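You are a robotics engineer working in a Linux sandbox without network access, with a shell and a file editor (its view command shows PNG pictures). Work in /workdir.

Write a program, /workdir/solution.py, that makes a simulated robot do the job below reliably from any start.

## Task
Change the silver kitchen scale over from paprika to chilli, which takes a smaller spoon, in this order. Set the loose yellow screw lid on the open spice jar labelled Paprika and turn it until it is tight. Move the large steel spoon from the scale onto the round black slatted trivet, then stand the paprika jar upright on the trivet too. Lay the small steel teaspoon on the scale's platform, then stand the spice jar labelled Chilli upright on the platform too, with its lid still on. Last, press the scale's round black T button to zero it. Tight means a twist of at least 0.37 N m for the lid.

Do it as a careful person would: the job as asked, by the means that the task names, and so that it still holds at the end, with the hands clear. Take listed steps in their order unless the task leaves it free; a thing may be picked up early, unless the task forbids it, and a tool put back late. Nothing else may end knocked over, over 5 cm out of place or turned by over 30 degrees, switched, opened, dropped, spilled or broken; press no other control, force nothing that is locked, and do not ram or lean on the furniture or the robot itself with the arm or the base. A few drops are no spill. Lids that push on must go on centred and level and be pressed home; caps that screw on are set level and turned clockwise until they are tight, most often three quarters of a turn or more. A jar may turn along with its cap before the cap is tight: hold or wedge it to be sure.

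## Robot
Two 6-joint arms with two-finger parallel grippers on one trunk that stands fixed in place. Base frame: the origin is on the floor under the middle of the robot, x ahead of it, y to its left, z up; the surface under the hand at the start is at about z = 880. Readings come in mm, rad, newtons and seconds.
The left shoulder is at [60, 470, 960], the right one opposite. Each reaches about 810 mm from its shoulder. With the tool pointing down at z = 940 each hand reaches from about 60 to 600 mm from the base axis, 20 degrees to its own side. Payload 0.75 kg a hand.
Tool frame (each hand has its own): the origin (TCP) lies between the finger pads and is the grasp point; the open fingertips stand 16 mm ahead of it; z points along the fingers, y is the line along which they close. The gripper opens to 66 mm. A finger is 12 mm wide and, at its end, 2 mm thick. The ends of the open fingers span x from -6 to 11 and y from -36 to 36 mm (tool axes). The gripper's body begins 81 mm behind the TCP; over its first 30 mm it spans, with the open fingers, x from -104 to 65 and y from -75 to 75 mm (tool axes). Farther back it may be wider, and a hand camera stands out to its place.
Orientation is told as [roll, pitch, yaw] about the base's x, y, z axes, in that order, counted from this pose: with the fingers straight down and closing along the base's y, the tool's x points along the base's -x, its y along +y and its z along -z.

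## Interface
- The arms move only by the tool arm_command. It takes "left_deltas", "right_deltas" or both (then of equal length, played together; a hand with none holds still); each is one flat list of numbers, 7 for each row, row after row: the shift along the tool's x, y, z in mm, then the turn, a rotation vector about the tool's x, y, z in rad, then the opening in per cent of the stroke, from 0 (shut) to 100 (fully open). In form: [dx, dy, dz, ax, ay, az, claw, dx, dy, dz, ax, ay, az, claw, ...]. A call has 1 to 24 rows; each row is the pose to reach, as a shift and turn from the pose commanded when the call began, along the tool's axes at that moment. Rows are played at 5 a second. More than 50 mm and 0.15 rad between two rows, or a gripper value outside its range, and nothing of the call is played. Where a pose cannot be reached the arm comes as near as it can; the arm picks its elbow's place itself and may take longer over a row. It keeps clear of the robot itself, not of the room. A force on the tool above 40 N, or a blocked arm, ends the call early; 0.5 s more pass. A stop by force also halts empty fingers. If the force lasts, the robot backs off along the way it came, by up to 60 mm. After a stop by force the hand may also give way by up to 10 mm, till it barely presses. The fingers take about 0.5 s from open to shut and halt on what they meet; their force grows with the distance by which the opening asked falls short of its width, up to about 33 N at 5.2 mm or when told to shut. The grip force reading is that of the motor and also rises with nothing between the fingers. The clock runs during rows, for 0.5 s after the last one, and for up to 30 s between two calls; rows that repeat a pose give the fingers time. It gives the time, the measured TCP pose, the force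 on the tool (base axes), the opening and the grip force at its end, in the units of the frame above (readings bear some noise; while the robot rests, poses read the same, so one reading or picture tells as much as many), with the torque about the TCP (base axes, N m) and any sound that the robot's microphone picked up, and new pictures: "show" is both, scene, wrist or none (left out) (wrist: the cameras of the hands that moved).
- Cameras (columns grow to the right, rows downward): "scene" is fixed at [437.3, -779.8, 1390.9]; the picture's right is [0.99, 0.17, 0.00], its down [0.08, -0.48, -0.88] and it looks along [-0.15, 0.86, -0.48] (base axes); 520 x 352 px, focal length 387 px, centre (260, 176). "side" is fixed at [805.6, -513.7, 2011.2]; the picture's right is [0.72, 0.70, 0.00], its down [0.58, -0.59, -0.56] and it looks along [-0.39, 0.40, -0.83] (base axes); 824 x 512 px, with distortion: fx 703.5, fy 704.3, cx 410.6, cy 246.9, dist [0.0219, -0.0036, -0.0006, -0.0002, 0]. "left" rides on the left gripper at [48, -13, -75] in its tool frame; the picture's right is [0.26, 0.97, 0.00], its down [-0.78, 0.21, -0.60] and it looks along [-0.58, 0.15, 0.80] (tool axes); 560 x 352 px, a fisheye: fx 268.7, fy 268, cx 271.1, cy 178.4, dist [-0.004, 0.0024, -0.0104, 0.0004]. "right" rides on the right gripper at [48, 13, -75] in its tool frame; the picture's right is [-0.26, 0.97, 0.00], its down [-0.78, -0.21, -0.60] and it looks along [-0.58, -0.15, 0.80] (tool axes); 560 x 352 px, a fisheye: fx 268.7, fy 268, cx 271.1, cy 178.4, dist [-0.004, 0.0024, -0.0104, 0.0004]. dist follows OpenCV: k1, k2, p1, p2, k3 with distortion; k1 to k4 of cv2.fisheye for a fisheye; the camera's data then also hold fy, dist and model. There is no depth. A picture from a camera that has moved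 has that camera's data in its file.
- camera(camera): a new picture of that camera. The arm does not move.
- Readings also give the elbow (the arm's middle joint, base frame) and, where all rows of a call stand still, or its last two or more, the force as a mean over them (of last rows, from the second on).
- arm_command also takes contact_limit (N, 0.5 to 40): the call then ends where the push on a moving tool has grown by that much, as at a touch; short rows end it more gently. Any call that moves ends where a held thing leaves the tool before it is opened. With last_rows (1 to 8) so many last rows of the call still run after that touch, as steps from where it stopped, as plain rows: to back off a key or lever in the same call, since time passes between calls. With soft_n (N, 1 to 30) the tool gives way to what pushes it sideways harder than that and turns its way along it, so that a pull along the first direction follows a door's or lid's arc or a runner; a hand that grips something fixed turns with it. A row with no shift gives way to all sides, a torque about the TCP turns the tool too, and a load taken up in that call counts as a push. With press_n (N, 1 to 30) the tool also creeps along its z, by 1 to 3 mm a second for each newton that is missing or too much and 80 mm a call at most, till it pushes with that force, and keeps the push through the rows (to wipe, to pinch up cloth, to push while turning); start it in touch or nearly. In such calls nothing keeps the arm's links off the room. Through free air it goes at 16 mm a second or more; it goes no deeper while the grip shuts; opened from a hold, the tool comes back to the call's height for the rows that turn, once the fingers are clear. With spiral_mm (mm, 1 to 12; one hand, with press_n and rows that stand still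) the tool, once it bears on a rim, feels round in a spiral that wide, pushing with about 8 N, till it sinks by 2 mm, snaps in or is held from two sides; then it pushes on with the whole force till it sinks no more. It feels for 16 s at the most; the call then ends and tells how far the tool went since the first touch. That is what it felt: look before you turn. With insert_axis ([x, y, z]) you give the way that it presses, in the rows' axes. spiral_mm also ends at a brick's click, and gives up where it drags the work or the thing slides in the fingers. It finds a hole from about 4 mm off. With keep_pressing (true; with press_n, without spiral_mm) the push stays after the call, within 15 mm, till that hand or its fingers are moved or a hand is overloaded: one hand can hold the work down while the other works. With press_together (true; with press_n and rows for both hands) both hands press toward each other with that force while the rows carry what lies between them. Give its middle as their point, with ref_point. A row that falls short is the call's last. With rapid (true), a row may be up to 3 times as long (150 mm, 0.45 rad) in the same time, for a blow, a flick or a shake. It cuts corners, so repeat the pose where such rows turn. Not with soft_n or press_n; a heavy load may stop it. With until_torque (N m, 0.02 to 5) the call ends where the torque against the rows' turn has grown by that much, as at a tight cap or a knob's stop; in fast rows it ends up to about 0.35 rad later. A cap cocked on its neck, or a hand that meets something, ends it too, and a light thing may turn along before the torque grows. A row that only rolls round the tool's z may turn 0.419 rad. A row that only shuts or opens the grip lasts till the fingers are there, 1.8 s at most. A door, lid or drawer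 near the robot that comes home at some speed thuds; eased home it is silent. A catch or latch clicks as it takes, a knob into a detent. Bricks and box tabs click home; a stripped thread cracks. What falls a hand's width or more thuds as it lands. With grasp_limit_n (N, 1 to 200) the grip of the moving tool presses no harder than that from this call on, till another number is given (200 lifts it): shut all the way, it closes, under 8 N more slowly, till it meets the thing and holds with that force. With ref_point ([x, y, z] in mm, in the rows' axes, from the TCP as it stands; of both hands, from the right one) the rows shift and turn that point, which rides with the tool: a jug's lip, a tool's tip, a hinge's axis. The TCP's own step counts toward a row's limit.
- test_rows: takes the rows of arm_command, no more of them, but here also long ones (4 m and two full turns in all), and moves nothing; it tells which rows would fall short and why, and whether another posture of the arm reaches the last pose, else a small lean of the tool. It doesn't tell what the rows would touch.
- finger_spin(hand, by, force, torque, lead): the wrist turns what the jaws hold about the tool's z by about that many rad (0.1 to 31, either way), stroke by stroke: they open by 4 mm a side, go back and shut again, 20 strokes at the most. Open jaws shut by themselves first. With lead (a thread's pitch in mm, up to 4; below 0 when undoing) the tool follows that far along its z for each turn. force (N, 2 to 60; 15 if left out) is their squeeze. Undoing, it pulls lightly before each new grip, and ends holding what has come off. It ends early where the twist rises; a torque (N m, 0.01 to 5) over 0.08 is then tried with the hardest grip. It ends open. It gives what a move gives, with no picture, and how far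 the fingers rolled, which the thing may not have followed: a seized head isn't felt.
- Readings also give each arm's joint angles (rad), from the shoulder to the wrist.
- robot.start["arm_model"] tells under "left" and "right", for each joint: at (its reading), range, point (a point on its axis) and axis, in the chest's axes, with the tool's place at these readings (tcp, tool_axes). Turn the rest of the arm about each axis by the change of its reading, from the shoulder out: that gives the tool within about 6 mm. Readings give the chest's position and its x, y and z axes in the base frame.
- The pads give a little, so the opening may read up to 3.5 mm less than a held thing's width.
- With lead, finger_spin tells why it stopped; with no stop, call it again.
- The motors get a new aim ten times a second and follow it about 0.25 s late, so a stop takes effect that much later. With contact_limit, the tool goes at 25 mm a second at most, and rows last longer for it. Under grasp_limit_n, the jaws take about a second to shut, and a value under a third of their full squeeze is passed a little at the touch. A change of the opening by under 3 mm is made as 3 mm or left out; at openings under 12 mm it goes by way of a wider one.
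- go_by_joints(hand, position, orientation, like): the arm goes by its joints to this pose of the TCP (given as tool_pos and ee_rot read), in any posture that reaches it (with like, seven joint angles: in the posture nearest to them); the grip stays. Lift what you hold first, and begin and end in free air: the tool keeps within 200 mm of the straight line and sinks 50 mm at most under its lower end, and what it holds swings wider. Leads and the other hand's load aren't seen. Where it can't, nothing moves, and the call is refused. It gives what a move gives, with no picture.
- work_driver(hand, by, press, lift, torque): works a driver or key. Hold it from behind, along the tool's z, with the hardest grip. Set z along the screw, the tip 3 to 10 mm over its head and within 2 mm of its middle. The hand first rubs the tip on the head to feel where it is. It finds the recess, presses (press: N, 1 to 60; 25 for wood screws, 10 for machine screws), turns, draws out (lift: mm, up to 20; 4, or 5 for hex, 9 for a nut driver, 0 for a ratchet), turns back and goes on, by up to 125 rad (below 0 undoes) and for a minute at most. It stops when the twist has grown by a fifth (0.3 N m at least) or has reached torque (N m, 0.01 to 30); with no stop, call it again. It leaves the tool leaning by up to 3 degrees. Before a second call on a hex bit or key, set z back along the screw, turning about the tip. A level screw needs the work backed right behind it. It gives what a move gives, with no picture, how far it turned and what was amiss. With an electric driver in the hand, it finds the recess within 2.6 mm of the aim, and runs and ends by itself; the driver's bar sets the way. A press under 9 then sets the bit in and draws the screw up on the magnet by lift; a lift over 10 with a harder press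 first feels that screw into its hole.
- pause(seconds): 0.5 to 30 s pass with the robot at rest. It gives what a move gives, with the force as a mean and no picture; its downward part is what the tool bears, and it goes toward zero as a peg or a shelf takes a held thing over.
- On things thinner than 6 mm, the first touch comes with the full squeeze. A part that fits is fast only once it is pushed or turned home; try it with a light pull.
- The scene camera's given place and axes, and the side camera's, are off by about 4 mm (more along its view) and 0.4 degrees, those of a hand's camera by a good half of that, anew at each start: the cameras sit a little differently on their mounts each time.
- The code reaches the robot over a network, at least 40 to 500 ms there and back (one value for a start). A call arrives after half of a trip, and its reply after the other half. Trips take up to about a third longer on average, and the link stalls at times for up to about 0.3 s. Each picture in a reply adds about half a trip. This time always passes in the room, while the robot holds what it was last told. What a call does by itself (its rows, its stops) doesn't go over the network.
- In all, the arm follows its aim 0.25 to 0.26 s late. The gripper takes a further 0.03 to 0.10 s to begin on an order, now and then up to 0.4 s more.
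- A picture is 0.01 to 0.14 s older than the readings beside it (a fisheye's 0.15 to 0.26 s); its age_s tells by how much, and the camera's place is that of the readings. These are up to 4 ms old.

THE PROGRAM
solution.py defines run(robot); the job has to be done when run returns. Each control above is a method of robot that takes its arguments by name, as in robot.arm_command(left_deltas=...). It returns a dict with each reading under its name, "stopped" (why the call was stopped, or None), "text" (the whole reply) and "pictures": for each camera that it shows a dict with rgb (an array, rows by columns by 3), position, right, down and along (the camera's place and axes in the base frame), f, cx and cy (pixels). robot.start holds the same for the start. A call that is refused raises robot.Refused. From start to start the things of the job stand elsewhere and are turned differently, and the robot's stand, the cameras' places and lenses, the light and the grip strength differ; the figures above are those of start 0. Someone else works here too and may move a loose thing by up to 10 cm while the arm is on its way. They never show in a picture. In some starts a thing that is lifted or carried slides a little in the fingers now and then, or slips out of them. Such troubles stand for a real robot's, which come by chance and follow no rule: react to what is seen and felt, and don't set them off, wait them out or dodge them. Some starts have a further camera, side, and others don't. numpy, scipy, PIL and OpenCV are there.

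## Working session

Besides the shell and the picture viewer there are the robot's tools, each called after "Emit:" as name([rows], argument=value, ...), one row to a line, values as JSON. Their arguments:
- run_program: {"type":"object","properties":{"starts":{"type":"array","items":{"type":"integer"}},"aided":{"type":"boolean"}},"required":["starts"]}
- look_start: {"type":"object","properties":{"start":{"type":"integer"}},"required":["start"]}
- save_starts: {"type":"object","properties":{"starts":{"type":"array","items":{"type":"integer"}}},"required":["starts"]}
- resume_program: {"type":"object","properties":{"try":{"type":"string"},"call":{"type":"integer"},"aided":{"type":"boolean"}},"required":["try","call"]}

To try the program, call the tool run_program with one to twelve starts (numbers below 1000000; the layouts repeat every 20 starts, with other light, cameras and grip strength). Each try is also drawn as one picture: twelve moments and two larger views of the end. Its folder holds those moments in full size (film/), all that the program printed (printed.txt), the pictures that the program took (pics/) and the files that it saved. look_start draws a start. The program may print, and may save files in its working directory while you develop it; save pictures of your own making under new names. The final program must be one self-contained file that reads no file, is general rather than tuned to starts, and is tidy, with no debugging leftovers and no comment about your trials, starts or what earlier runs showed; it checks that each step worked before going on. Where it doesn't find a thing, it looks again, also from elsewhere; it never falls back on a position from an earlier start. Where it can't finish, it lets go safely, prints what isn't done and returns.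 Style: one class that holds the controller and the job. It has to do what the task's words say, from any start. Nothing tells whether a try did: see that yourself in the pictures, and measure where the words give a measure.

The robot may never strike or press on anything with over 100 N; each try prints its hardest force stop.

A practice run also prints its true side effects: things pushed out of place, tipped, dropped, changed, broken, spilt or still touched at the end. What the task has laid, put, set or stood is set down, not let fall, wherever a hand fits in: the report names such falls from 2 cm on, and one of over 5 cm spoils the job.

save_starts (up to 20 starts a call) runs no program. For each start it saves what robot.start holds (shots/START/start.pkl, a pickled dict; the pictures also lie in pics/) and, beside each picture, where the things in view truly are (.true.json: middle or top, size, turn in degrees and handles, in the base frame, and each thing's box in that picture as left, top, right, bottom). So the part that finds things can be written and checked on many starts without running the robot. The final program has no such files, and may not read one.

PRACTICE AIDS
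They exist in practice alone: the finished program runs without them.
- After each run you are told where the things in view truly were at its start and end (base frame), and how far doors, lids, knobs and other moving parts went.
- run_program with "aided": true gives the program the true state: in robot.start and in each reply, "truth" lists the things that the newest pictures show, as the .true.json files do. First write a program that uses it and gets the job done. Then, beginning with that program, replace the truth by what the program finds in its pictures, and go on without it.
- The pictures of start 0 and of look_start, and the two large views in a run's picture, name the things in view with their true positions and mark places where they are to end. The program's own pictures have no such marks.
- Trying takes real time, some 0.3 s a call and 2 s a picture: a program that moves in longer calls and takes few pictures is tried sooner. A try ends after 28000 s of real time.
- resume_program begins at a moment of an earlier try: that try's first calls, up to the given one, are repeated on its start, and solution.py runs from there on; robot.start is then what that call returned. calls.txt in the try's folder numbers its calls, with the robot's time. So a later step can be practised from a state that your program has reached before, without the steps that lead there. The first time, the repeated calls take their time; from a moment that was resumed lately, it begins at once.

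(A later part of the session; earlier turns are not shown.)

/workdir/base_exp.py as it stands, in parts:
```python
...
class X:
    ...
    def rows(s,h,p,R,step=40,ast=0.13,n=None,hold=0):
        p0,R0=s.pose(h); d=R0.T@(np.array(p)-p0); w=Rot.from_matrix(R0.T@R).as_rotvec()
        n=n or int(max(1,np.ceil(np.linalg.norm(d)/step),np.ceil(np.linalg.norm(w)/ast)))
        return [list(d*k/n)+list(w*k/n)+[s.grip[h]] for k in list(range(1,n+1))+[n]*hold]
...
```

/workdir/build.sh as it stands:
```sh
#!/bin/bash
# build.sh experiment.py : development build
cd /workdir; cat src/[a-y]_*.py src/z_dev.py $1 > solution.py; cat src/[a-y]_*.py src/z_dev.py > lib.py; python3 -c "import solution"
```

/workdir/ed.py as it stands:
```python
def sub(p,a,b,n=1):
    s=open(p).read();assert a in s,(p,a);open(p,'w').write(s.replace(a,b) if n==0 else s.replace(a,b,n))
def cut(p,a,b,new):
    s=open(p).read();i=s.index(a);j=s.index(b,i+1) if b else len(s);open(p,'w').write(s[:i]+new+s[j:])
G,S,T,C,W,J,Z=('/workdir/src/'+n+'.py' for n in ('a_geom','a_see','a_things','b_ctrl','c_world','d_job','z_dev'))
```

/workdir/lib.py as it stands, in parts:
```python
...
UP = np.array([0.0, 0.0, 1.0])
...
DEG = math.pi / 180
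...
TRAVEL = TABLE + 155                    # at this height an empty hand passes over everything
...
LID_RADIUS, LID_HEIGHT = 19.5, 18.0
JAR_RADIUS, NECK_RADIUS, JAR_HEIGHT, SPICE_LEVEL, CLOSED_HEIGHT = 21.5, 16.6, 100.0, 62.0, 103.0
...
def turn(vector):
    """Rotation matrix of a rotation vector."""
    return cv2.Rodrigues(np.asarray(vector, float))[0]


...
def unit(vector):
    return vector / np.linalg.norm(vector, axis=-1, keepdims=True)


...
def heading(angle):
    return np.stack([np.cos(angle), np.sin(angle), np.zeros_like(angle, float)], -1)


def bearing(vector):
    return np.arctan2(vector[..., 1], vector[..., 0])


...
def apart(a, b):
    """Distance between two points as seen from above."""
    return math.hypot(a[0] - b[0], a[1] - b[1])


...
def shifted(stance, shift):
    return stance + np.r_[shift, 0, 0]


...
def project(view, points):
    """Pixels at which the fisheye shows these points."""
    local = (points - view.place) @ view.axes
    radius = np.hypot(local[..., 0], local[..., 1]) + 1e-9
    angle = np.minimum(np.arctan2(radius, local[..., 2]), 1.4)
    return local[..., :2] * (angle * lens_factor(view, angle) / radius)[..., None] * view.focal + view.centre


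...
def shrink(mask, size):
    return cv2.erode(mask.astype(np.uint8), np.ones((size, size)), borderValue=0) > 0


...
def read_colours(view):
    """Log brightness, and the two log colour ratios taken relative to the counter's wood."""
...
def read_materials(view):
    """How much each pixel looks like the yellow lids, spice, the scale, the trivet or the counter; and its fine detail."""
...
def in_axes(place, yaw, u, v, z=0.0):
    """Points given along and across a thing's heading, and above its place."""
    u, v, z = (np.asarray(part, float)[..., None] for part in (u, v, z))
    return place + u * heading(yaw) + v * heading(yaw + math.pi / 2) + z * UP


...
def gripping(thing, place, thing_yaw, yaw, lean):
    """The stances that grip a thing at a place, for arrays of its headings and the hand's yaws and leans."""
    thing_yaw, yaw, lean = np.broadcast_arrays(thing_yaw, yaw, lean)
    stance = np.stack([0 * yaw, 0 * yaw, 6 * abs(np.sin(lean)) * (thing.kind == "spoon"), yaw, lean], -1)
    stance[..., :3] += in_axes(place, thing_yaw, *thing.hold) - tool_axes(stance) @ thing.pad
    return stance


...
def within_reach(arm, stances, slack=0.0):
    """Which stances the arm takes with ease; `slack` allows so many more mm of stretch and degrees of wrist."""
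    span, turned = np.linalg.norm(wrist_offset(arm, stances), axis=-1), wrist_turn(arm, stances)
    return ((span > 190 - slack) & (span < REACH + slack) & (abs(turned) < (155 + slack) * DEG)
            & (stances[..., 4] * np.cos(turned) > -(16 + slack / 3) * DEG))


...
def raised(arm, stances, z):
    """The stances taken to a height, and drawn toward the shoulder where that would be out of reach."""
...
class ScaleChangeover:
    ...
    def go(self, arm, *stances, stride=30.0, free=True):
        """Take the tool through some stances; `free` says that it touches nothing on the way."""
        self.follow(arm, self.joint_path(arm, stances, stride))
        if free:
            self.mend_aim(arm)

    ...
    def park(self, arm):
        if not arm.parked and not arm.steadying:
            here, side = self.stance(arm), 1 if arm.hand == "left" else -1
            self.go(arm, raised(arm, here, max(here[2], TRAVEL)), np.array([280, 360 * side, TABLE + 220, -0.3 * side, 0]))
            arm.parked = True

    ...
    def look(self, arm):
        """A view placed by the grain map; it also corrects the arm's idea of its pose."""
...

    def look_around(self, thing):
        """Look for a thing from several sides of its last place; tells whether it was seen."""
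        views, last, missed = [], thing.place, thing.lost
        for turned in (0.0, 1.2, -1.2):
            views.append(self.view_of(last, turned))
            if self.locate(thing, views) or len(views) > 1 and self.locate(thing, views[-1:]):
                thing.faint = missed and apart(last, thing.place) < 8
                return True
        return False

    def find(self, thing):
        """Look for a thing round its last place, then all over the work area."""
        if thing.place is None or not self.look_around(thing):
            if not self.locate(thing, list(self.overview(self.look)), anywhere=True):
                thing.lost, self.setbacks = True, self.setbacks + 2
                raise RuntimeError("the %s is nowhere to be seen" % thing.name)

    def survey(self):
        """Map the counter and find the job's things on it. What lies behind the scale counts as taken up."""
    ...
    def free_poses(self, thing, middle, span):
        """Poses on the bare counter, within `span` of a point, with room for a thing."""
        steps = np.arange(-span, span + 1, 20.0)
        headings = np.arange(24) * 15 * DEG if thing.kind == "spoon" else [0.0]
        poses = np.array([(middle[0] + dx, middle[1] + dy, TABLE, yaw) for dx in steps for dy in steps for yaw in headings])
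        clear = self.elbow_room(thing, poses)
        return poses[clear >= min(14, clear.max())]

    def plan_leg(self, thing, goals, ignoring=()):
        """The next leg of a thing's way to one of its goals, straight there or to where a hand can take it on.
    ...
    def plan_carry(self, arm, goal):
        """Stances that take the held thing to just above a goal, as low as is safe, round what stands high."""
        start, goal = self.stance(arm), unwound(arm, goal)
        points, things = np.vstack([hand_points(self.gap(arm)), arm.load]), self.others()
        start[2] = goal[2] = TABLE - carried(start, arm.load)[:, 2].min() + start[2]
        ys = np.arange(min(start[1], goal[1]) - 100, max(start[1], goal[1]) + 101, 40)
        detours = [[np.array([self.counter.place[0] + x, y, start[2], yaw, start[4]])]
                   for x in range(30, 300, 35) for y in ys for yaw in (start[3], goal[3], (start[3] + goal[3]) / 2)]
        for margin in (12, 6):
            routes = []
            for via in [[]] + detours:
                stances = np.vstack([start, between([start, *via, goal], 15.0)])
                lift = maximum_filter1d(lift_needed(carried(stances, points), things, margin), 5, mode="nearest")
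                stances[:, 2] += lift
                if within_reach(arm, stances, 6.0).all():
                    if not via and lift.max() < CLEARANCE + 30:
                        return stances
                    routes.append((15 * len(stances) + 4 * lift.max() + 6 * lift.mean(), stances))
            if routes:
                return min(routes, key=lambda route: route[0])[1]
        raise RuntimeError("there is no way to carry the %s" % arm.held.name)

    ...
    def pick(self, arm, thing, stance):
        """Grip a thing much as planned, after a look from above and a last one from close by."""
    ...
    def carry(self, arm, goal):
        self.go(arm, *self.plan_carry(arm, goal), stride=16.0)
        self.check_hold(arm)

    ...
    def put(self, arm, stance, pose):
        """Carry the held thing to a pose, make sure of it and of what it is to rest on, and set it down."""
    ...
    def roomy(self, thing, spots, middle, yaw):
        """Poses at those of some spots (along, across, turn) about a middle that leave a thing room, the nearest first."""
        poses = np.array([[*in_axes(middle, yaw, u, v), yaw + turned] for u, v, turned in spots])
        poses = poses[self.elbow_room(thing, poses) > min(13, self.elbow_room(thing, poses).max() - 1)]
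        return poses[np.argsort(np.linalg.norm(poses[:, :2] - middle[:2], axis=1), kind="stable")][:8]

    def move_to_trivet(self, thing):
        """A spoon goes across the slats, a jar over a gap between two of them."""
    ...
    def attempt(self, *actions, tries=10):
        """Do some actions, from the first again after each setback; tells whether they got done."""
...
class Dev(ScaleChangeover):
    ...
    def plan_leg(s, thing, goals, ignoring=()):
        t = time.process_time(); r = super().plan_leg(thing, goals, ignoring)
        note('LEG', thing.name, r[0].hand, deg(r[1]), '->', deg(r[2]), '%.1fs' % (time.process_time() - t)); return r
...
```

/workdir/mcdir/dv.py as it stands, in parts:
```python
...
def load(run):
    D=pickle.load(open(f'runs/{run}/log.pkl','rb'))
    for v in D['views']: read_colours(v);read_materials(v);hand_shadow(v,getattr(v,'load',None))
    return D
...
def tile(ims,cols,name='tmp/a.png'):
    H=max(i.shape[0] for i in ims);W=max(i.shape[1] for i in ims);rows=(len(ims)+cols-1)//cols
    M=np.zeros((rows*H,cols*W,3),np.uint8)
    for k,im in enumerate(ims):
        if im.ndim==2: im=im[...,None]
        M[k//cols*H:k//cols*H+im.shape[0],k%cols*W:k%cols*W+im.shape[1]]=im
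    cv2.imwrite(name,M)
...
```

View /workdir/tmp/a.png

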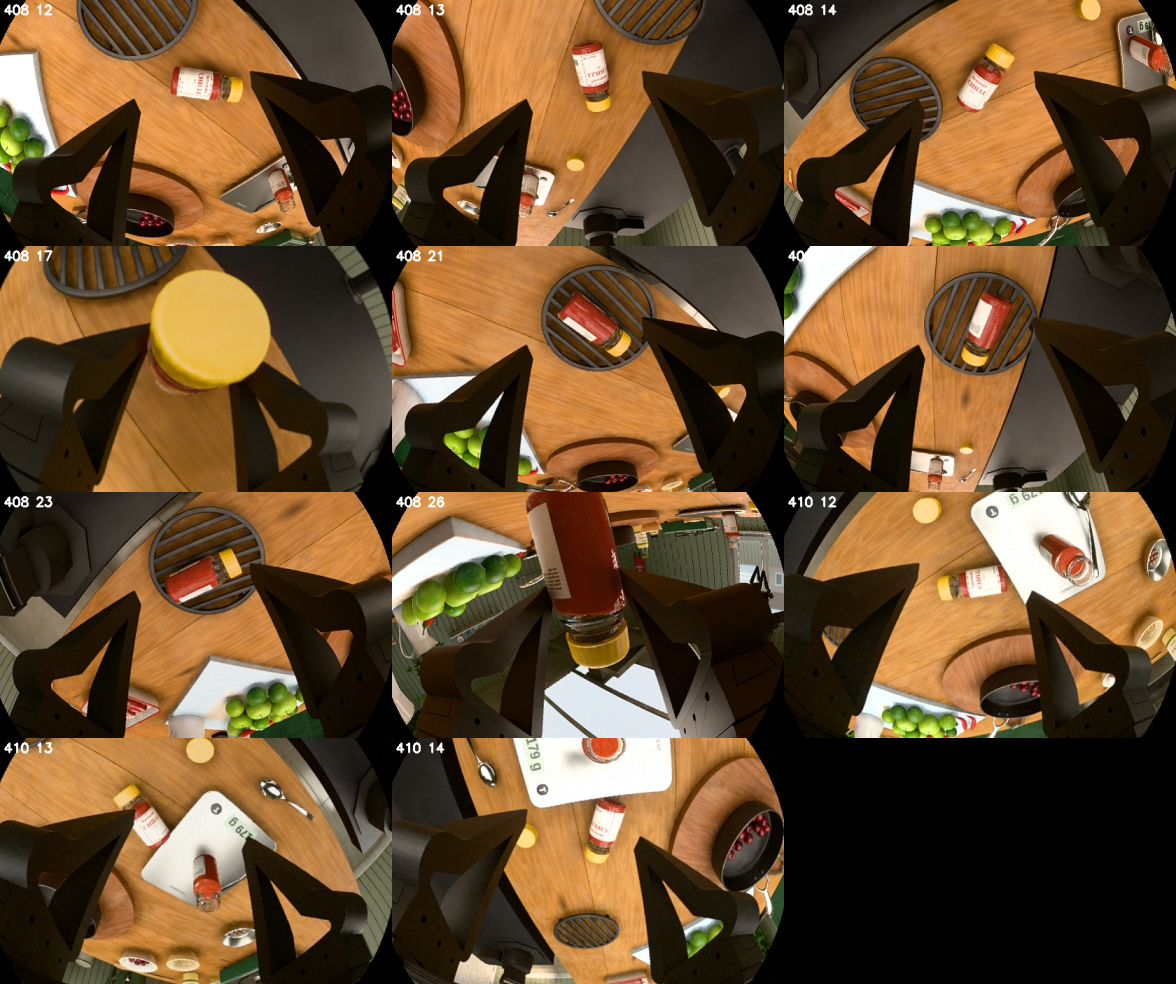

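```bash
cd /workdir; grep -nE "carry|touch|slid" runs/01*_start306/notes.txt | tail -6 | cut -c1-150; python3 - <<'E'
from ed import *
sub(W,'''        detours = [[np.array([self.counter.place[0] + x, y, start[2], yaw, start[4]])]
                   for x in range(30, 300, 35) for y in ys for yaw in (start[3], goal[3], (start[3] + goal[3]) / 2)]
''','''        bearings = [[start[3:]], [goal[3:]], [(start[3:] + goal[3:]) / 2], [(start[3], 0), (goal[3], 0)]]
        detours = [[np.r_[self.counter.place[0] + x, y, start[2], way] for way in ways]
                   for x in range(30, 300, 35) for y in ys for ways in bearings]
''')
sub(W,'''    def look_around(self''','''    def side_view(self, arm):
        """A view of what a hand holds, taken by the other hand."""
        other, side = (self.arms["right"], 1) if arm.hand == "left" else (self.arms["left"], -1)
        place = self.pose(arm)[0]
        stance = raised(other, np.r_[place - [0, 260 * side, 0], 90 * DEG * side, 15 * DEG], TRAVEL + 10)
        self.go(other, np.r_[stance[:3], bearing(place - stance[:3]), stance[4]])
        view = self.look(other)
        self.park(other)
        return view

    def look_around(self''')
E
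cat > e10.py <<'E'
def true_jar(s,th,near):
    T=s.now.get('truth') or []
    jars=[t for t in T if t['name']=='spice jar'];lids=[t for t in T if t['name']=='lid']
    if not jars: return None
    j=min(jars,key=lambda t:apart(t['centre'],near));c=np.array(j['centre'])
    l=np.array(min(lids,key=lambda t:np.linalg.norm(t['centre']-c))['centre']) if lids else c*0
    return c,l,j['tilt']
def experiment(s):
    s.survey()
    n=int(s.trivet.place[0]);rng=np.random.default_rng(n)
    th=s.chilli
    if PAPRIKA:
        s.attempt(s.recover,s.set_lid);s.attempt(s.recover,s.tighten_lid);th=s.paprika
    s.attempt(s.recover,lambda:s.move_to_trivet(s.spoon))
    s.has_slid=lambda a,v:False
    for k in range(9):
        dl=rng.choice([0,0,12,-12,25,-25,32,-32,45,-45]);dz=rng.choice([0,8,20,28])
        if k%3==0: goals=s.roomy(th,[(u,v,0) for u in range(-45,46,15) for v in(-30,-10,10,30)],s.trivet.place,s.trivet.yaw)
        elif k%3==1: goals=s.free_poses(th,(330,-20),60)
        else: goals=s.roomy(th,[(u,v,0) for u in range(-20,61,10) for v in range(-50,51,10)],s.scale.place,s.scale.yaw)
        try:
            if th.lost: s.find(th)
            arm,pk,pt,pose=s.plan_leg(th,goals)
            # pick with lean pk, show with lean pk - dl: the jar tilts ahead by dl
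            th.hold=(0,0,62+dz);s.pick(arm,th,gripping(th,th.place,th.yaw,pk[3],pk[4]))
            pt=gripping(th,pose[:3],0,pt[3],pt[4]);th.hold=(0,0,62)
            s.carry(arm,pt)
            for d in (dl,dl/2,0):
                show=pt.copy();show[4]-=d*DEG;show[2]+=25
                if within_reach(arm,show,6): break
            s.go(arm,shifted(s.stance(arm),10*UP),show)
            own=s.look(arm);own.tag='own';own.true=true_jar(s,th,show)
            side=s.side_view(arm);side.tag='side';side.size=th.size
            side.true=[t for t in side.truth or [] if t['name'] in('spice jar','lid')]
            print(k,arm.hand,'tilt',d,'dz',dz,'pose',pose[:3],own.true)
            s.go(arm,shifted(pt,28*UP));s.put(arm,pt,pose)
        except RuntimeError as e:
            print('   ERR',e);th.hold=(0,0,62)
            if not s.attempt(s.recover,tries=2): break
PAPRIKA=False
E
./build.sh e10.py
```

```text
86:  touch 1.2 [ 0.3 -0.4] [14.8, -29.8, 3.3] gap 8.1
100:  touch -0.3 [0.6 0.6] [6.4, 8.5, 15.8] gap 36.7
102:  carry 13 gap 8.1 z 917.0 936.0 mid [ 294.9 -118.7  935.6   -7.3   -0.1] 0.0s
108:  touch 3.4 [0.6 0.2] [1.2, 0.1, 6.0] gap 8.1
122:  carry 18 gap 42.3 z 964.0 983.0 mid [259.2 -44.1 982.5  67.   15. ] 0.0s
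134:  touch -10.5 [0.2 0.6] [-0.8, 0.6, 8.2] gap 41.4
```

Emit:
run_program(starts=[401,407,414], aided=true)

```text
start 401: the program ran to its end; ended at 585 s after 322 calls; force stops 1, the hardest at 40 N; side effects: none; picture: runs/030_start401/film.png
truly, at the start (base frame, mm): spice jar middle [365.0, 162.0, 948.0], turned -5.0 degrees; spoon middle [430.0, 250.0, 907.0], turned 0.0 degrees; trivet middle [324.0, -179.0, 889.0], turned 59.0 degrees; teaspoon middle [232.0, 216.0, 887.0], turned 63.0 degrees; kitchen scale pan top [438.0, 200.0, 898.0], turned -90.0 degrees; spice jar middle [376.0, 27.0, 930.0], turned -174.0 degrees; kitchen scale tare button middle [334.0, 145.0, 899.0], slid to -0.0 (shut 0.0, open 2.0); kitchen scale middle [420.0, 200.0, 889.0], turned -90.0 degrees; lid middle [376.0, 27.0, 974.0], turned -174.0 degrees; lid middle [280.0, 70.0, 889.0], turned -90.0 degrees; beef short rib middle [456.0, -717.0, 907.0], turned 10.0 degrees; steel stone dish middle [555.0, 440.0, 895.0], turned -90.0 degrees; lime middle [650.0, -394.0, 924.0], turned -87.0 degrees; lime middle [664.0, -471.0, 925.0], turned -90.0 degrees; beef short rib middle [470.0, -800.0, 907.0], turned 12.0 degrees
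truly, at the end (base frame, mm): spice jar middle [359.0, 158.0, 948.0], turned -9.0 degrees; spoon middle [311.0, -194.0, 907.0], turned 147.0 degrees; trivet middle [324.0, -179.0, 889.0], turned 59.0 degrees; teaspoon middle [232.0, 216.0, 887.0], turned 63.0 degrees; kitchen scale pan top [438.0, 200.0, 898.0], turned -90.0 degrees; spice jar middle [420.0, 200.0, 948.0], turned 165.0 degrees; kitchen scale tare button middle [334.0, 145.0, 899.0], slid to -0.0 (shut 0.0, open 2.0); lid middle [420.0, 200.0, 992.0], turned 165.0 degrees; kitchen scale middle [420.0, 200.0, 889.0], turned -90.0 degrees; lid middle [280.0, 70.0, 889.0], turned -90.0 degrees; steel stone dish middle [555.0, 440.0, 895.0], turned -90.0 degrees; pitted cherry middle [665.0, 35.0, 916.0], turned 70.0 degrees; pitted cherry middle [682.0, 57.0, 916.0], turned -13.0 degrees; pitted cherry middle [664.0, 7.0, 916.0], turned 9.0 degrees; pitted cherry middle [712.0, 70.0, 916.0], turned -104.0 degrees; pitted cherry middle [687.0, 30.0, 916.0], turned -64.0 degrees
truly, parts that move: kitchen scale tare button slides from 0 (shut) to 2 (open) mm: -0 at the start, -0 to 0.1 on the way, -0 at the end
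0 right tilt -12 dz 20 pose [ 346.6 -159.3  898. ] (array([ 353., -156.,  976.]), array([ 346., -163., 1019.]), 12)
1 right tilt 0 dz 28 pose [270. -60. 880.] (array([274., -60., 950.]), array([274., -60., 994.]), 0)
2 left tilt 32 dz 8 pose [414.1 201.1 898. ] (array([426., 216., 975.]), array([ 414.,  196., 1013.]), 31)
3 left tilt -12 dz 20 pose [ 321.3 -125.   898. ] (array([ 327., -130.,  968.]), array([ 323., -123., 1011.]), 11)
4 right tilt 12.5 dz 20 pose [270. -60. 880.] (array([270., -67., 951.]), array([275., -59., 994.]), 12)
5 left tilt -25 dz 28 pose [414.1 201.1 898. ] (array([408., 186., 976.]), array([ 417.,  202., 1017.]), 24)
   ERR the left arm stopped short: stopped in row 3 (left hand): the force on the tool passed its limit at 40 N (the readings are from after the stop); the commanded pose is now the measured one
7 right tilt -32 dz 0 pose [270. -60. 880.] (array([278., -55., 958.]), array([266., -75., 996.]), 32)
8 left tilt 32 dz 8 pose [414.1 201.1 898. ] (array([424., 213., 980.]), array([ 412.,  193., 1018.]), 31)

start 407: the program ran to its end; ended at 551 s after 307 calls; force stops 0; side effects: none; picture: runs/030_start407/film.png
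truly, at the start (base frame, mm): spice jar middle [379.0, 209.0, 948.0], turned 153.0 degrees; spoon middle [408.0, 277.0, 907.0], turned -1.0 degrees; trivet middle [326.0, -109.0, 889.0], turned -5.0 degrees; teaspoon middle [230.0, 260.0, 887.0], turned -87.0 degrees; kitchen scale pan top [438.0, 250.0, 898.0], turned -90.0 degrees; spice jar middle [407.0, 67.0, 930.0], turned 10.0 degrees; kitchen scale tare button middle [334.0, 195.0, 899.0], slid to -0.0 (shut 0.0, open 2.0); kitchen scale middle [420.0, 250.0, 889.0], turned -90.0 degrees; lid middle [407.0, 67.0, 974.0], turned 10.0 degrees; lid middle [280.0, 120.0, 889.0], turned -90.0 degrees; beef short rib middle [456.0, -667.0, 907.0], turned 10.0 degrees; beef short rib middle [470.0, -750.0, 907.0], turned 12.0 degrees; white enamel dish middle [470.0, -750.0, 902.0], turned -78.0 degrees; cherry stone middle [544.0, 475.0, 887.0], turned 4.0 degrees; cherry stone middle [554.0, 468.0, 887.0], turned -168.0 degrees; cherry stone middle [544.0, 486.0, 887.0], turned -43.0 degrees
truly, at the end (base frame, mm): spice jar middle [379.0, 209.0, 948.0], turned 153.0 degrees; spoon middle [304.0, -116.0, 907.0], turned -97.0 degrees; trivet middle [326.0, -109.0, 889.0], turned -5.0 degrees; teaspoon middle [230.0, 260.0, 887.0], turned -87.0 degrees; kitchen scale pan top [438.0, 250.0, 898.0], turned -90.0 degrees; spice jar middle [430.0, 259.0, 948.0], turned 132.0 degrees; kitchen scale tare button middle [334.0, 195.0, 899.0], slid to -0.0 (shut 0.0, open 2.0); lid middle [430.0, 259.0, 992.0], turned 132.0 degrees; kitchen scale middle [420.0, 250.0, 889.0], turned -90.0 degrees; lid middle [280.0, 120.0, 889.0], turned -90.0 degrees; cherry stone middle [554.0, 468.0, 887.0], turned -168.0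 degrees; cherry stone middle [544.0, 475.0, 887.0], turned 4.0 degrees; cherry stone middle [544.0, 486.0, 887.0], turned -43.0 degrees; cherry stone middle [554.0, 481.0, 887.0], turned 145.0 degrees; cherry stone middle [568.0, 474.0, 887.0], turned -27.0 degrees; steel stone dish middle [555.0, 490.0, 895.0], turned -90.0 degrees
truly, parts that move: kitchen scale tare button slides from 0 (shut) to 2 (open) mm: -0 at the start, -0 to -0 on the way, -0 at the end
setback: no hand has room to move the large spoon
0 right tilt -25 dz 28 pose [ 359.8 -119.3  898. ] (array([ 371., -108.,  969.]), array([ 358., -121., 1010.]), 24)
1 right tilt 0 dz 28 pose [270.  20. 880.] (array([266.,  19., 944.]), array([267.,  20., 989.]), 1)
2 left tilt -25 dz 28 pose [430.5 261.8 898. ] (array([444., 270., 973.]), array([ 428.,  260., 1014.]), 24)
   ERR a pose is out of the left arm's reach
4 right tilt 12.5 dz 28 pose [270.  20. 880.] (array([269.,   9., 962.]), array([ 269.,   19., 1005.]), 12)
5 left tilt 25 dz 0 pose [430.5 261.8 898. ] (array([424., 256., 977.]), array([ 441.,  265., 1017.]), 25)
6 left tilt -32 dz 0 pose [361.2 -99.3 898. ] (array([ 364., -110.,  969.]), array([ 352.,  -91., 1007.]), 31)
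7 right tilt -12 dz 0 pose [270.  20. 880.] (array([265.,  21., 948.]), array([265.,  12., 992.]), 11)
8 left tilt 12 dz 0 pose [430.5 261.8 898. ] (array([428., 257., 975.]), array([ 436.,  261., 1019.]), 12)

start 414: the program ran to its end; ended at 651 s after 322 calls; force stops 0; side effects: none; picture: runs/030_start414/film.png
truly, at the start (base frame, mm): spice jar middle [435.0, 191.0, 948.0], turned 156.0 degrees; spoon middle [430.0, 300.0, 907.0], turned 0.0 degrees; trivet middle [350.0, -210.0, 889.0], turned 172.0 degrees; teaspoon middle [249.0, 254.0, 887.0], turned 109.0 degrees; kitchen scale pan top [438.0, 250.0, 898.0], turned -90.0 degrees; spice jar middle [373.0, -33.0, 930.0], turned 178.0 degrees; kitchen scale tare button middle [334.0, 195.0, 899.0], slid to -0.0 (shut 0.0, open 2.0); kitchen scale middle [420.0, 250.0, 889.0], turned -90.0 degrees; cherry stone middle [544.0, 475.0, 887.0], turned 4.0 degrees; steel stone dish middle [555.0, 490.0, 895.0], turned -90.0 degrees; lid middle [280.0, 120.0, 889.0], turned -90.0 degrees; beef short rib middle [456.0, -667.0, 907.0], turned 10.0 degrees; lid middle [373.0, -33.0, 974.0], turned 178.0 degrees; beef short rib middle [470.0, -750.0, 907.0], turned 12.0 degrees; white enamel dish middle [470.0, -750.0, 902.0], turned -78.0 degrees; pitted cherry middle [682.0, 107.0, 916.0], turned -13.0 degrees
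truly, at the end (base frame, mm): spice jar middle [442.0, 171.0, 948.0], turned 147.0 degrees; spoon middle [369.0, -216.0, 907.0], turned -98.0 degrees; trivet middle [350.0, -210.0, 889.0], turned 172.0 degrees; teaspoon middle [249.0, 254.0, 887.0], turned 109.0 degrees; kitchen scale pan top [438.0, 250.0, 898.0], turned -90.0 degrees; spice jar middle [420.0, 249.0, 948.0], turned -109.0 degrees; kitchen scale tare button middle [334.0, 195.0, 899.0], slid to -0.0 (shut 0.0, open 2.0); lid middle [420.0, 249.0, 992.0], turned -109.0 degrees; kitchen scale middle [420.0, 250.0, 889.0], turned -90.0 degrees; lid middle [280.0, 120.0, 889.0], turned -90.0 degrees; cherry stone middle [544.0, 475.0, 887.0], turned 4.0 degrees; cherry stone middle [554.0, 468.0, 887.0], turned -168.0 degrees; cherry stone middle [544.0, 486.0, 887.0], turned -43.0 degrees; cherry stone middle [554.0, 481.0, 887.0], turned 145.0 degrees; cherry stone middle [568.0, 474.0, 887.0], turned -27.0 degrees; steel stone dish middle [555.0, 490.0, 895.0], turned -90.0 degrees
truly, parts that move: kitchen scale tare button slides from 0 (shut) to 2 (open) mm: -0 at the start, -0 to -0 on the way, -0 at the end
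0 right tilt 12.5 dz 0 pose [ 327.4 -197.6  898. ] (array([ 318., -202.,  976.]), array([ 325., -195., 1020.]), 12)
1 right tilt 0 dz 20 pose [270. -80. 880.] (array([265., -80., 946.]), array([265., -80., 991.]), 0)
2 left tilt -32 dz 20 pose [425.7 249.9 898. ] (array([429., 230., 971.]), array([ 418.,  251., 1009.]), 32)
3 left tilt -12 dz 8 pose [326.   0. 880.] (array([323.,  -5., 949.]), array([318.,   3., 993.]), 11)
4 right tilt -25 dz 0 pose [270. -80. 880.] (array([268., -72., 954.]), array([259., -88., 994.]), 25)
5 left tilt -25 dz 0 pose [425.7 249.9 898. ] (array([422., 244., 969.]), array([ 413.,  261., 1010.]), 25)
6 left tilt 0 dz 0 pose [326.   0. 880.] (array([322.,   0., 954.]), array([322.,   0., 998.]), 1)
7 right tilt 16.0 dz 0 pose [270. -80. 880.] (array([261., -84., 959.]), array([ 267.,  -74., 1001.]), 16)
8 left tilt 0 dz 28 pose [425.7 249.9 898. ] (array([417., 252., 970.]), array([ 418.,  252., 1014.]), 1)
```

```bash
cd /workdir; grep -n -B9 -A3 "force on the tool" runs/030_start401/notes.txt | cut -c1-170 | head -30; grep -nE "^LEG|side_view|carry" runs/030_start407/notes.txt | sed -n 8,18p | cut -c1-170; python3 - <<'E'
from dv import *
ims=[]
for r in ('030_start401','030_start407','030_start414'):
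    D=load(r)
    for i,v in enumerate(D['views']):
        if v.tag=='side':
            im=v.rgb[:,:,::-1].copy();c=project(v,np.array(D['views'][i-1].true[0],float)).astype(int)
            im=cv2.getRectSubPix(im,(130,130),(float(c[0]),float(c[1])));im=cv2.resize(im,None,fx=1.5,fy=1.5,interpolation=cv2.INTER_CUBIC)
            cv2.putText(im,'%s %d'%(r[-3:],i),(5,15),0,.5,(255,255,255),2);ims.append(im)
tile(ims,6)
E
```

```text
176-    see chilli jar [54] ['2.14 [415.5 201.5 898. ] 0', '2.09 [415.5 201.4 898. ] 0', '1.84 [415.5 202.7 898. ] 0']
177-LEG chilli jar left [416.1 202.6 966.2 240.   30. ] -> [ 318.2 -123.7  966.2  300.    30. ] 0.0s
178-  look 55 left pick/experiment call 244 t 450.1 n 59 [-0.2  0.3 -0.3]
179-    see chilli jar [55] ['2.52 [415.7 201.4 898. ] 0', '2.52 [415.7 201.4 898. ] 0', '2.48 [415.7 201.4 898. ] 0']
180-  look 56 left pick/experiment call 246 t 452.4 n 42 [-0.3  0.3 -0.5]
181-    see chilli jar [56] ['2.35 [415.4 201.2 898. ] 0', '2.35 [415.4 201.2 898. ] 0', '2.35 [415.4 201.2 898. ] 0']
182-    settle 3.0 1 [-0.2  0.4 -0.1]
183-    settle 1.0 2 [-0.8 -0.2  0.4]
184-  carry 26 gap 42.1 z 1004.0 1004.0 mid [ 401.3   31.5  986.  -102.3   29.9] 1.4s
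185:  !! call 253 t 469.2 ['stops so far: 1, the hardest at 40 N', 'stopped in row 3 (left hand): the force on the tool passed its limit at 40 N (the readings are from af
186-  carry 7 gap 41.9 z 1004.0 1004.0 mid [ 319.1  -84.6 1004.1  -59.9   29.7] 0.0s
187-  !! call 254 t 471.7 ['stops so far: 1, the hardest at 40 N']
188-  !! call 255 t 473.0 ['stops so far: 1, the hardest at 40 N']
67:  carry 14 gap 37.5 z 1012.0 1029.0 mid [ 326.7  -43.6 1029.2   65.6    0.1] 0.5s
69:  look 26 left side_view/experiment call 98 t 195.0 n 61 [ 0.5 -0.2 -0.2]
70:  carry 2 gap 37.5 z 994.0 994.0 mid [269.6  22.1 994.2  90.    0. ] 0.0s
81:LEG chilli jar left [270.9  18.  948.  300.    0. ] -> [432.2 262.8 966.   30.    0. ] 0.0s
88:  carry 24 gap 37.5 z 994.0 1012.0 mid [ 409.5  130.4 1012.3  -24.1    0.1] 1.0s
90:  look 32 right side_view/experiment call 126 t 242.1 n 85 [-0.  -0.3  0.7]
91:  carry 2 gap 37.5 z 1012.0 1012.0 mid [ 432.3  263.3 1012.5   30.     0. ] 0.0s
102:LEG chilli jar left [430.6 262.9 966.2 255.   30. ] -> [360.6 -98.2 966.2 300.   30. ] 0.0s
109:  carry 29 gap 42.3 z 992.0 992.0 mid [ 471.1   69.8  973.7 -102.    29.9] 1.8s
110:  carry 8 gap 42.3 z 992.0 992.0 mid [396.3 -49.7 991.7 -59.9  30.1] 0.0s
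120:LEG chilli jar right [422.1 -14.6 948.3  45.   15. ] -> [270.   20.4 948.3  90.   15. ] 0.2s
```

View /workdir/tmp/a.png

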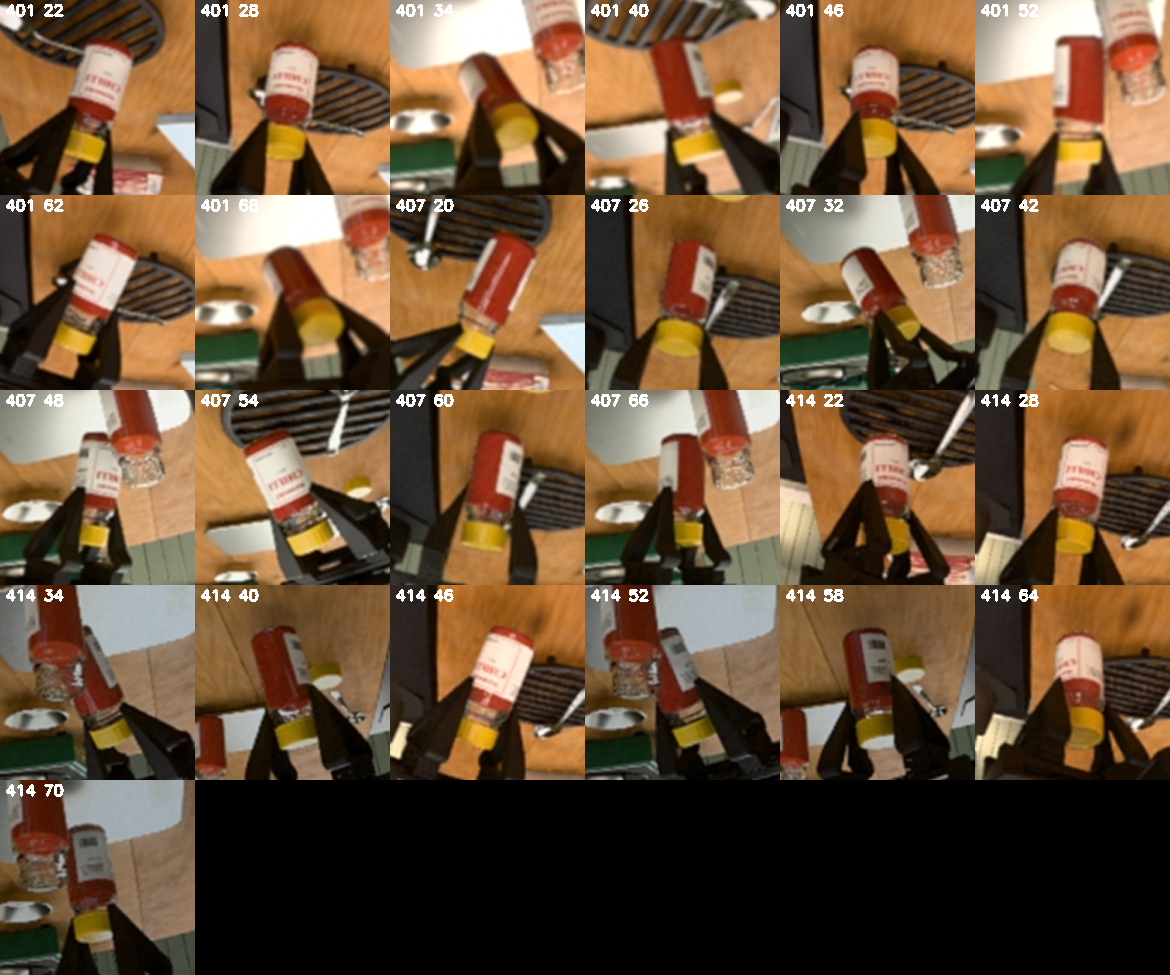

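```bash
cd /workdir; cat > t55.py <<'E'
from dv import *
def jar_hulls(view, foot, axis, height):
    side = unit(np.cross(axis, view.place - foot))
    angles = np.arange(20)[:, None] * math.pi / 10
    rim = np.cos(angles) * side + np.sin(angles) * np.cross(axis, side)
    for radius, ends in ((LID_RADIUS, (height - LID_HEIGHT, height)), (JAR_RADIUS, (0, 70))):
        points = np.vstack([foot + end * axis + (radius - 0.5) * rim for end in ends])
        yield cv2.convexHull(np.round(project(view, points)).astype(np.int32)), np.linalg.norm(points.mean(0) - view.place) / view.focal[0]
def prep(view):
    return view.yellow - 0.4, view.spice - 0.5 * view.counter - 0.1*(1-view.yellow)
def jar_cover(views, foot, axis, height):
    total = np.zeros(2)
    for view in views:
        for k,((hull, size), image) in enumerate(zip(jar_hulls(view, foot, axis, height), view.sc)):
            mask = cv2.fillConvexPoly(np.zeros(image.shape, np.uint8), hull, 1)
            total[k] += cv2.mean(image, mask)[0] * cv2.countNonZero(mask) * size ** 2
    return total
def climb(score, x, steps):
    for scale in (1, 0.5, 0.25):
        moves = np.vstack([np.diag(steps), -np.diag(steps)]) * scale
        for _ in range(12):
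            best = max([x, *(x + moves)], key=score)
            if best is x: break
            x = best
    return x
def gauge(views, height):
    place, axes = views[0].tool;pad=place+axes@[2,0,6]
    def pose(x):
        axis = turn(x[0] * axes[:, 1]) @ UP
        return pad + x[2] * np.cross(axes[:, 1], axis) - x[1] * axis, axis
    score=lambda x:jar_cover(views,*pose(x),height).sum()-4*x[2]**2
    x=max((np.array([t*DEG,d,0]) for t in range(-64,65,8) for d in range(50,105,6)),key=score)
    x=climb(score,x,[4*DEG,3,3]);return x,*pose(x)
if __name__=='__main__':
  ims=[]
  for r in sys.argv[1:] if 'sys' in globals() else ('030_start401','030_start407','030_start414'):
    D=load(r)
    for i,v in enumerate(D['views']):
        if v.tag=='side':
            o=D['views'][i-1];c,l,tilt=o.true;ax=unit(l-c);h=heading(bearing(o.tool[1][:,1])-math.pi/2);tt=np.sign(ax@h)*tilt;tf=c-50*ax
            for w in (o,v): w.sc=prep(w)
            t=time.time();x,f,a=gauge([o,v],v.size);t=time.time()-t;x1,f1,a1=gauge([o],v.size)
            print(r[-3:],i,'true %4d both %6.1f own %6.1f'%(tt,np.degrees(x[0]),np.degrees(x1[0])),'foot err',f-tf,x[1:],'own lid err',f1+94*a1-l,'%.1fs'%t)
E
python3 t55.py
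```

```text
401 22 true  -12 both  -14.0 own  -16.0 foot err [-1.3  2.  -0.2] [78.5  0. ] own lid err [  2.9   6.4 -18.8] 0.4s
401 28 true    0 both   -1.0 own   -2.0 foot err [-2.5  2.2 -1.3] [92.   0.8] own lid err [ -2.8   1.8 -13.3] 0.4s
401 34 true   31 both   31.0 own   28.0 foot err [-6.4  0.2 -1.7] [74.  0.] own lid err [-5.3  0.3 -3.6] 0.4s
401 40 true  -11 both  -10.0 own  -37.0 foot err [-2.  -1.5 -1.9] [83.  0.] own lid err [  4.  -12.  -20.8] 0.3s
401 46 true   12 both   11.0 own   10.0 foot err [-2.5  1.9 -1.8] [88.2  0. ] own lid err [-4.3  0.2 -5.9] 0.3s
401 52 true  -24 both  -22.0 own  -38.0 foot err [-4.5  3.4 -1. ] [90.5  0. ] own lid err [-14.9 -15.4 -22.5] 0.2s
401 62 true  -32 both  -37.0 own  -48.0 foot err [-0.8  6.7  4.3] [59.  3.] own lid err [  9.9  23.5 -34.5] 0.3s
401 68 true   31 both   34.0 own   28.0 foot err [-4.7  3.8  2.2] [68.  -0.8] own lid err [-5.5  0.4 -2.2] 0.2s
407 20 true  -24 both  -22.0 own  -47.0 foot err [1.7 0.6 0.1] [96.5 -0.8] own lid err [ 23.2  22.1 -19.9] 0.4s
407 26 true    1 both    0.0 own   -3.0 foot err [ 4.7  2.6 -0.5] [91.2  0. ] own lid err [ 2.6  1.5 -7.5] 0.3s
407 32 true  -24 both  -26.0 own  -31.0 foot err [2.3 2.1 0. ] [92.  0.] own lid err [ 2.6  3.7 -6.5] 0.1s
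407 42 true   12 both   13.0 own   10.0 foot err [ 2.6  0.8 -0.6] [88.2  0.8] own lid err [ 2.7  0.2 -5.9] 0.2s
407 48 true   25 both   48.0 own   48.0 foot err [-23.8 -12.6   7.3] [74.  0.] own lid err [ -1.1   1.5 -17.9] 0.1s
407 54 true  -31 both  -33.0 own  -34.0 foot err [ 5.5 -2.2  0.1] [65.  3.] own lid err [ 5.8 -0.1 -5.5] 0.2s
407 60 true  -11 both  -11.0 own  -12.0 foot err [ 3.2  0.9 -0.3] [62.   1.5] own lid err [ 3.4  2.5 -2.4] 0.2s
407 66 true   12 both   14.0 own   14.0 foot err [-3.   0.3 -2.1] [65.  0.] own lid err [  0.5   3.5 -10.3] 0.3s
414 22 true   12 both   12.0 own   16.0 foot err [ 6.5 -0.5 -0.2] [61.2  0. ] own lid err [  6.2  -0.9 -14.4] 0.3s
414 28 true    0 both    0.0 own   -4.0 foot err [ 5.8  0.  -0.5] [87.5  0. ] own lid err [ 5.8  0.1 -9. ] 0.2s
414 34 true  -32 both  -38.0 own  -45.0 foot err [12.4 -7.8  4.7] [88.2  0.8] own lid err [ 18.8 -22.7 -23.3] 0.2s
414 40 true  -11 both  -12.0 own  -12.0 foot err [ 5.3 -0.7 -0.1] [69.5  0.8] own lid err [  8.3  -4.4 -10.9] 0.2s
414 46 true  -25 both  -26.0 own  -39.0 foot err [6.8 0.5 0.8] [62.   1.5] own lid err [ 11.7   9.6 -24.4] 0.2s
414 52 true  -25 both  -30.0 own  -36.0 foot err [11.5 -7.5  3.9] [63.5  3.8] own lid err [  9.7  -7.2 -15. ] 0.2s
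414 58 true    0 both    0.0 own    0.0 foot err [ 6.1 -1.4 -1.3] [62.   1.5] own lid err [ 6.1 -1.4 -2.8] 0.2s
414 64 true   16 both   16.0 own   16.0 foot err [ 4.6 -2.1 -0.1] [62.8  0. ] own lid err [ 4.7 -0.9 -4.7] 0.2s
414 70 true    1 both  -13.0 own  -11.0 foot err [ 19.4 -19.3  -0.7] [93.5  0. ] own lid err [  8.   -3.6 -10.1] 0.3s
```

```bash
cd /workdir; cat > t56.py <<'E'
from t55 import *
import t55,sys
def hide(view,things):
    c=np.ones(view.yellow.shape,np.float32)
    for thing in things:
        if thing.place is not None and hasattr(thing,'skin') and thing.kind!='spoon':
            cv2.fillConvexPoly(c, cv2.convexHull(project(view, in_axes(thing.place, thing.yaw, *thing.skin.T)).astype(np.int32)), 0)
    return shrink(c,5)
def gauge(views, height, d0=62):
    place, axes = views[0].tool;pad=place+axes@[2,0,6]
    def pose(x):
        axis = turn(x[0] * axes[:, 1]) @ UP
        return pad + x[2] * np.cross(axes[:, 1], axis) - x[1] * axis, axis
    score=lambda x:jar_cover(views,*pose(x),height).sum()-4*x[2]**2
    x=max((np.array([t*DEG,d,0]) for t in range(-64,65,8) for d in range(50,105,6)),key=score)
    x=climb(score,x,[4*DEG,3,3]);return x,*pose(x),score(x),score([0,d0,0])
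Y=float(sys.argv[1])
for r in ('030_start401','030_start407','030_start414'):
    D=load(r)
    for i,v in enumerate(D['views']):
        if v.tag=='side':
            o=D['views'][i-1];c,l,tilt=o.true;ax=unit(l-c);h=heading(bearing(o.tool[1][:,1])-math.pi/2);tt=np.sign(ax@h)*tilt;tf=c-50*ax
            m=hide(v,[t for t in v.things if t.name!=o.held])
            o.sc=(o.yellow-Y,0*o.yellow);v.sc=[m*(v.yellow-Y),m*(v.spice-0.5*v.counter)]
            x,f,a,*_=gauge([o,v],v.size);x1,f1,a1,s1,s0=gauge([o],v.size)
            print(r[-3:],i,'true %4d both %6.1f own %6.1f'%(tt,np.degrees(x[0]),np.degrees(x1[0])),'foot err',f-tf,x[1:],'own lid err',f1+94*a1-l,'%.0f %.0f'%(s1,s0))
V=pickle.load(open('tmp/heldjars.pkl','rb'));rows=[]
for v in V:
    read_colours(v);read_materials(v);v.sc=(v.yellow-Y,0*v.yellow)
    p,R=v.tool;foot=p+R@v.load[:12].mean(0);H=np.linalg.norm(v.load[-12:].mean(0)-v.load[:12].mean(0))
    x,f,a,s1,s0=gauge([v],H);s0=jar_cover([v],foot,UP,H).sum();sh=np.linalg.norm(f+(H-9)*a-foot-(H-9)*UP);rows.append((sh,s0/s1,s0,s1))
    if sh>4.5 or s0/s1<.85: print(v.run,v.index,'%.1f'%sh,'%.0f %.0f'%(s1,s0))
np.set_printoptions(precision=2);print(len(rows));print(np.percentile(rows,[0,2,10,50,90,98],axis=0))
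E
python3 t56.py 0.3
```

```text
401 22 true  -12 both  -10.0 own   -8.0 foot err [-5.2 -1.7 -1.4] [78.5  0. ] own lid err [-1.3  2.3 -1.9] 651 134
401 28 true    0 both    2.0 own  -24.0 foot err [-4.9 -1.9  0.2] [90.5  0.8] own lid err [ -2.    3.2 -11.1] 919 136
401 34 true   31 both   34.0 own   32.0 foot err [-4.6  3.3  2.5] [72.5 -1.5] own lid err [-5.3  0.4 -1.9] 768 359
401 40 true  -11 both   -7.0 own   84.0 foot err [-4.5  2.8 -2.7] [83.  -0.8] own lid err [ 10.7 -23.9  -9.9] 750 -15
401 46 true   12 both   16.0 own  -50.0 foot err [-6.4 -4.8 -0.7] [89.  0.] own lid err [ -1.    6.  -13.4] 921 253
401 52 true  -24 both  -22.0 own  -58.0 foot err [-4.5  3.4 -1. ] [90.5  0. ] own lid err [-23.6 -30.4 -25. ] 724 -28
401 62 true  -32 both  -29.0 own   84.0 foot err [-5.6 -1.7 -1.3] [58.2  0. ] own lid err [ 31.1  60.7 -25.6] 795 418
401 68 true   31 both   34.0 own   32.0 foot err [-4.7  3.8  2.2] [68.  -0.8] own lid err [-5.7  0.1 -0.8] 773 348
407 20 true  -24 both  -20.0 own   54.0 foot err [-0.3 -1.3 -0.1] [95.8  0. ] own lid err [35.1 34.3 35.3] 841 453
407 26 true    1 both    6.0 own  -51.0 foot err [ 4.7 -7.  -1.5] [92.8  0. ] own lid err [ 2.6  3.6 -6.8] 917 136
407 32 true  -24 both  -26.0 own  -57.0 foot err [2.3 2.1 0. ] [92.  0.] own lid err [ 18.2  12.8 -16.5] 847 34
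407 42 true   12 both   16.0 own  -57.0 foot err [ 2.6 -3.9 -0.2] [89.   0.8] own lid err [  2.7   7.  -11.6] 869 115
407 48 true   25 both   27.0 own   31.0 foot err [-1.   0.2  0.2] [63.5  0. ] own lid err [-0.1  2.1 -5.3] 873 369
407 54 true  -31 both  -32.0 own   48.0 foot err [2.7 2.5 1. ] [61.2  0. ] own lid err [ 34.2 -47.8  11.4] 464 249
407 60 true  -11 both   -4.0 own   -6.0 foot err [ 3.3 -9.5 -2.4] [62.8 -1.5] own lid err [ 3.3  3.5 -2.4] 857 803
407 66 true   12 both   11.0 own   14.0 foot err [ 0.8  2.5 -1.6] [63.5  0.8] own lid err [-0.2  3.1 -3.9] 886 671
414 22 true   12 both   12.0 own   14.0 foot err [ 6.5 -0.5 -0.2] [61.2  0. ] own lid err [ 5.9 -1.2 -4.2] 885 679
414 28 true    0 both    2.0 own  -26.0 foot err [ 3.6 -3.9  1.1] [86.  -1.5] own lid err [  6.6   1.6 -11.6] 931 194
414 34 true  -32 both  -36.0 own   77.0 foot err [10.2 -4.   4.2] [86.  0.] own lid err [ 11.6 -10.   -5.2] 659 124
414 40 true  -11 both   -9.0 own   -4.0 foot err [ 3.2  2.9 -1.7] [70.2  0. ] own lid err [ 7.6 -3.2 -5.2] 856 533
414 46 true  -25 both  -24.0 own   86.0 foot err [ 4.5 -3.5  0.3] [60.5 -0.8] own lid err [ 32.   45.5 -26.7] 897 561
414 52 true  -25 both  -28.0 own   71.0 foot err [ 8.2 -1.8  3.6] [60.5  0. ] own lid err [ 29.3 -41.8 -17.9] 832 402
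414 58 true    0 both    1.0 own    8.0 foot err [ 4.9  0.8 -0.5] [61.2  0. ] own lid err [ 7.2 -3.2 -7.5] 875 868
414 64 true   16 both   18.0 own   17.0 foot err [ 3.6 -3.9  0.5] [62.8  0. ] own lid err [ 4.8 -0.9 -0.8] 878 578
414 70 true    1 both   -2.0 own  -41.0 foot err [10.4 -3.9 -1.5] [92.  0.] own lid err [ 7.4 -2.5 -5.4] 904 -28
009_start121 18 60.1 926 637
009_start121 47 46.2 788 591
010_start122 19 67.2 937 683
010_start130 48 48.2 894 718
010_start130 61 55.2 921 695
010_start131 28 9.5 742 682
010_start131 48 48.8 925 713
010_start131 62 44.2 859 557
012_start160 20 4.5 863 818
012_start162 20 6.1 794 746
012_start165 20 8.8 848 795
012_start165 45 5.4 836 800
012_start165 51 7.0 876 835
012_start165 57 6.7 860 830
012_start165 67 6.1 849 789
012_start166 20 5.8 839 791
012_start166 40 46.9 820 728
012_start166 50 56.9 923 736
012_start167 21 4.8 780 684
012_start167 36 49.9 767 573
012_start167 49 6.0 825 789
012_start168 20 9.1 832 780
012_start168 48 56.9 915 730
012_start168 58 63.6 934 710
012_start169 20 13.5 845 495
012_start169 40 50.1 818 601
012_start169 50 5.5 834 743
015_start160 22 4.8 853 786
015_start160 52 54.6 936 761
015_start160 64 7.1 865 834
015_start162 36 56.9 921 717
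015_start162 44 47.5 861 570
015_start164 21 9.4 792 679
015_start164 38 50.3 927 756
015_start164 46 7.5 851 769
015_start181 19 6.5 830 799
015_start181 36 54.7 930 748
015_start181 44 6.1 866 822
015_start183 21 6.3 818 725
015_start183 38 43.3 913 698
015_start183 46 7.3 851 793
015_start190 36 45.2 746 549
015_start190 44 57.4 912 703
015_start191 19 9.4 789 700
015_start191 36 53.4 926 762
015_start191 47 45.5 885 596
015_start192 19 63.8 932 684
015_start192 36 43.3 725 521
015_start192 44 60.5 902 691
018_start213 19 7.8 862 810
018_start213 36 52.9 907 750
018_start213 44 60.4 909 669
018_start214 27 14.5 809 471
018_start214 44 62.1 886 663
018_start214 52 59.1 922 688
018_start215 32 6.3 865 860
018_start215 40 50.6 934 771
018_start216 19 5.4 859 829
018_start216 36 57.7 904 720
018_start216 44 47.2 912 580
018_start217 19 4.5 867 835
018_start217 36 49.5 882 710
018_start217 44 61.9 939 795
018_start218 20 12.9 694 547
018_start218 37 53.0 923 622
018_start218 45 4.7 803 769
018_start219 27 6.7 843 796
018_start219 54 43.6 629 486
018_start219 62 5.3 874 835
019_start305 19 57.6 918 706
019_start305 44 5.7 805 727
019_start306 19 8.2 807 728
019_start306 36 20.6 714 160
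019_start307 20 6.2 859 833
019_start307 33 61.2 730 501
019_start308 19 5.8 867 830
019_start308 36 48.8 922 744
019_start308 44 45.2 921 751
019_start309 19 6.8 802 692
019_start309 36 43.2 762 621
019_start309 44 5.8 832 770
019_start329 40 42.4 627 523
92
[[  1.17   0.22 160.32 627.09]
 [  2.52   0.59 483.32 682.2 ]
 [  4.32   0.69 558.61 768.64]
 [ 13.19   0.85 731.54 859.62]
 [ 58.97   0.96 829.74 925.6 ]
 [ 63.6    0.98 839.51 936.1 ]]
```

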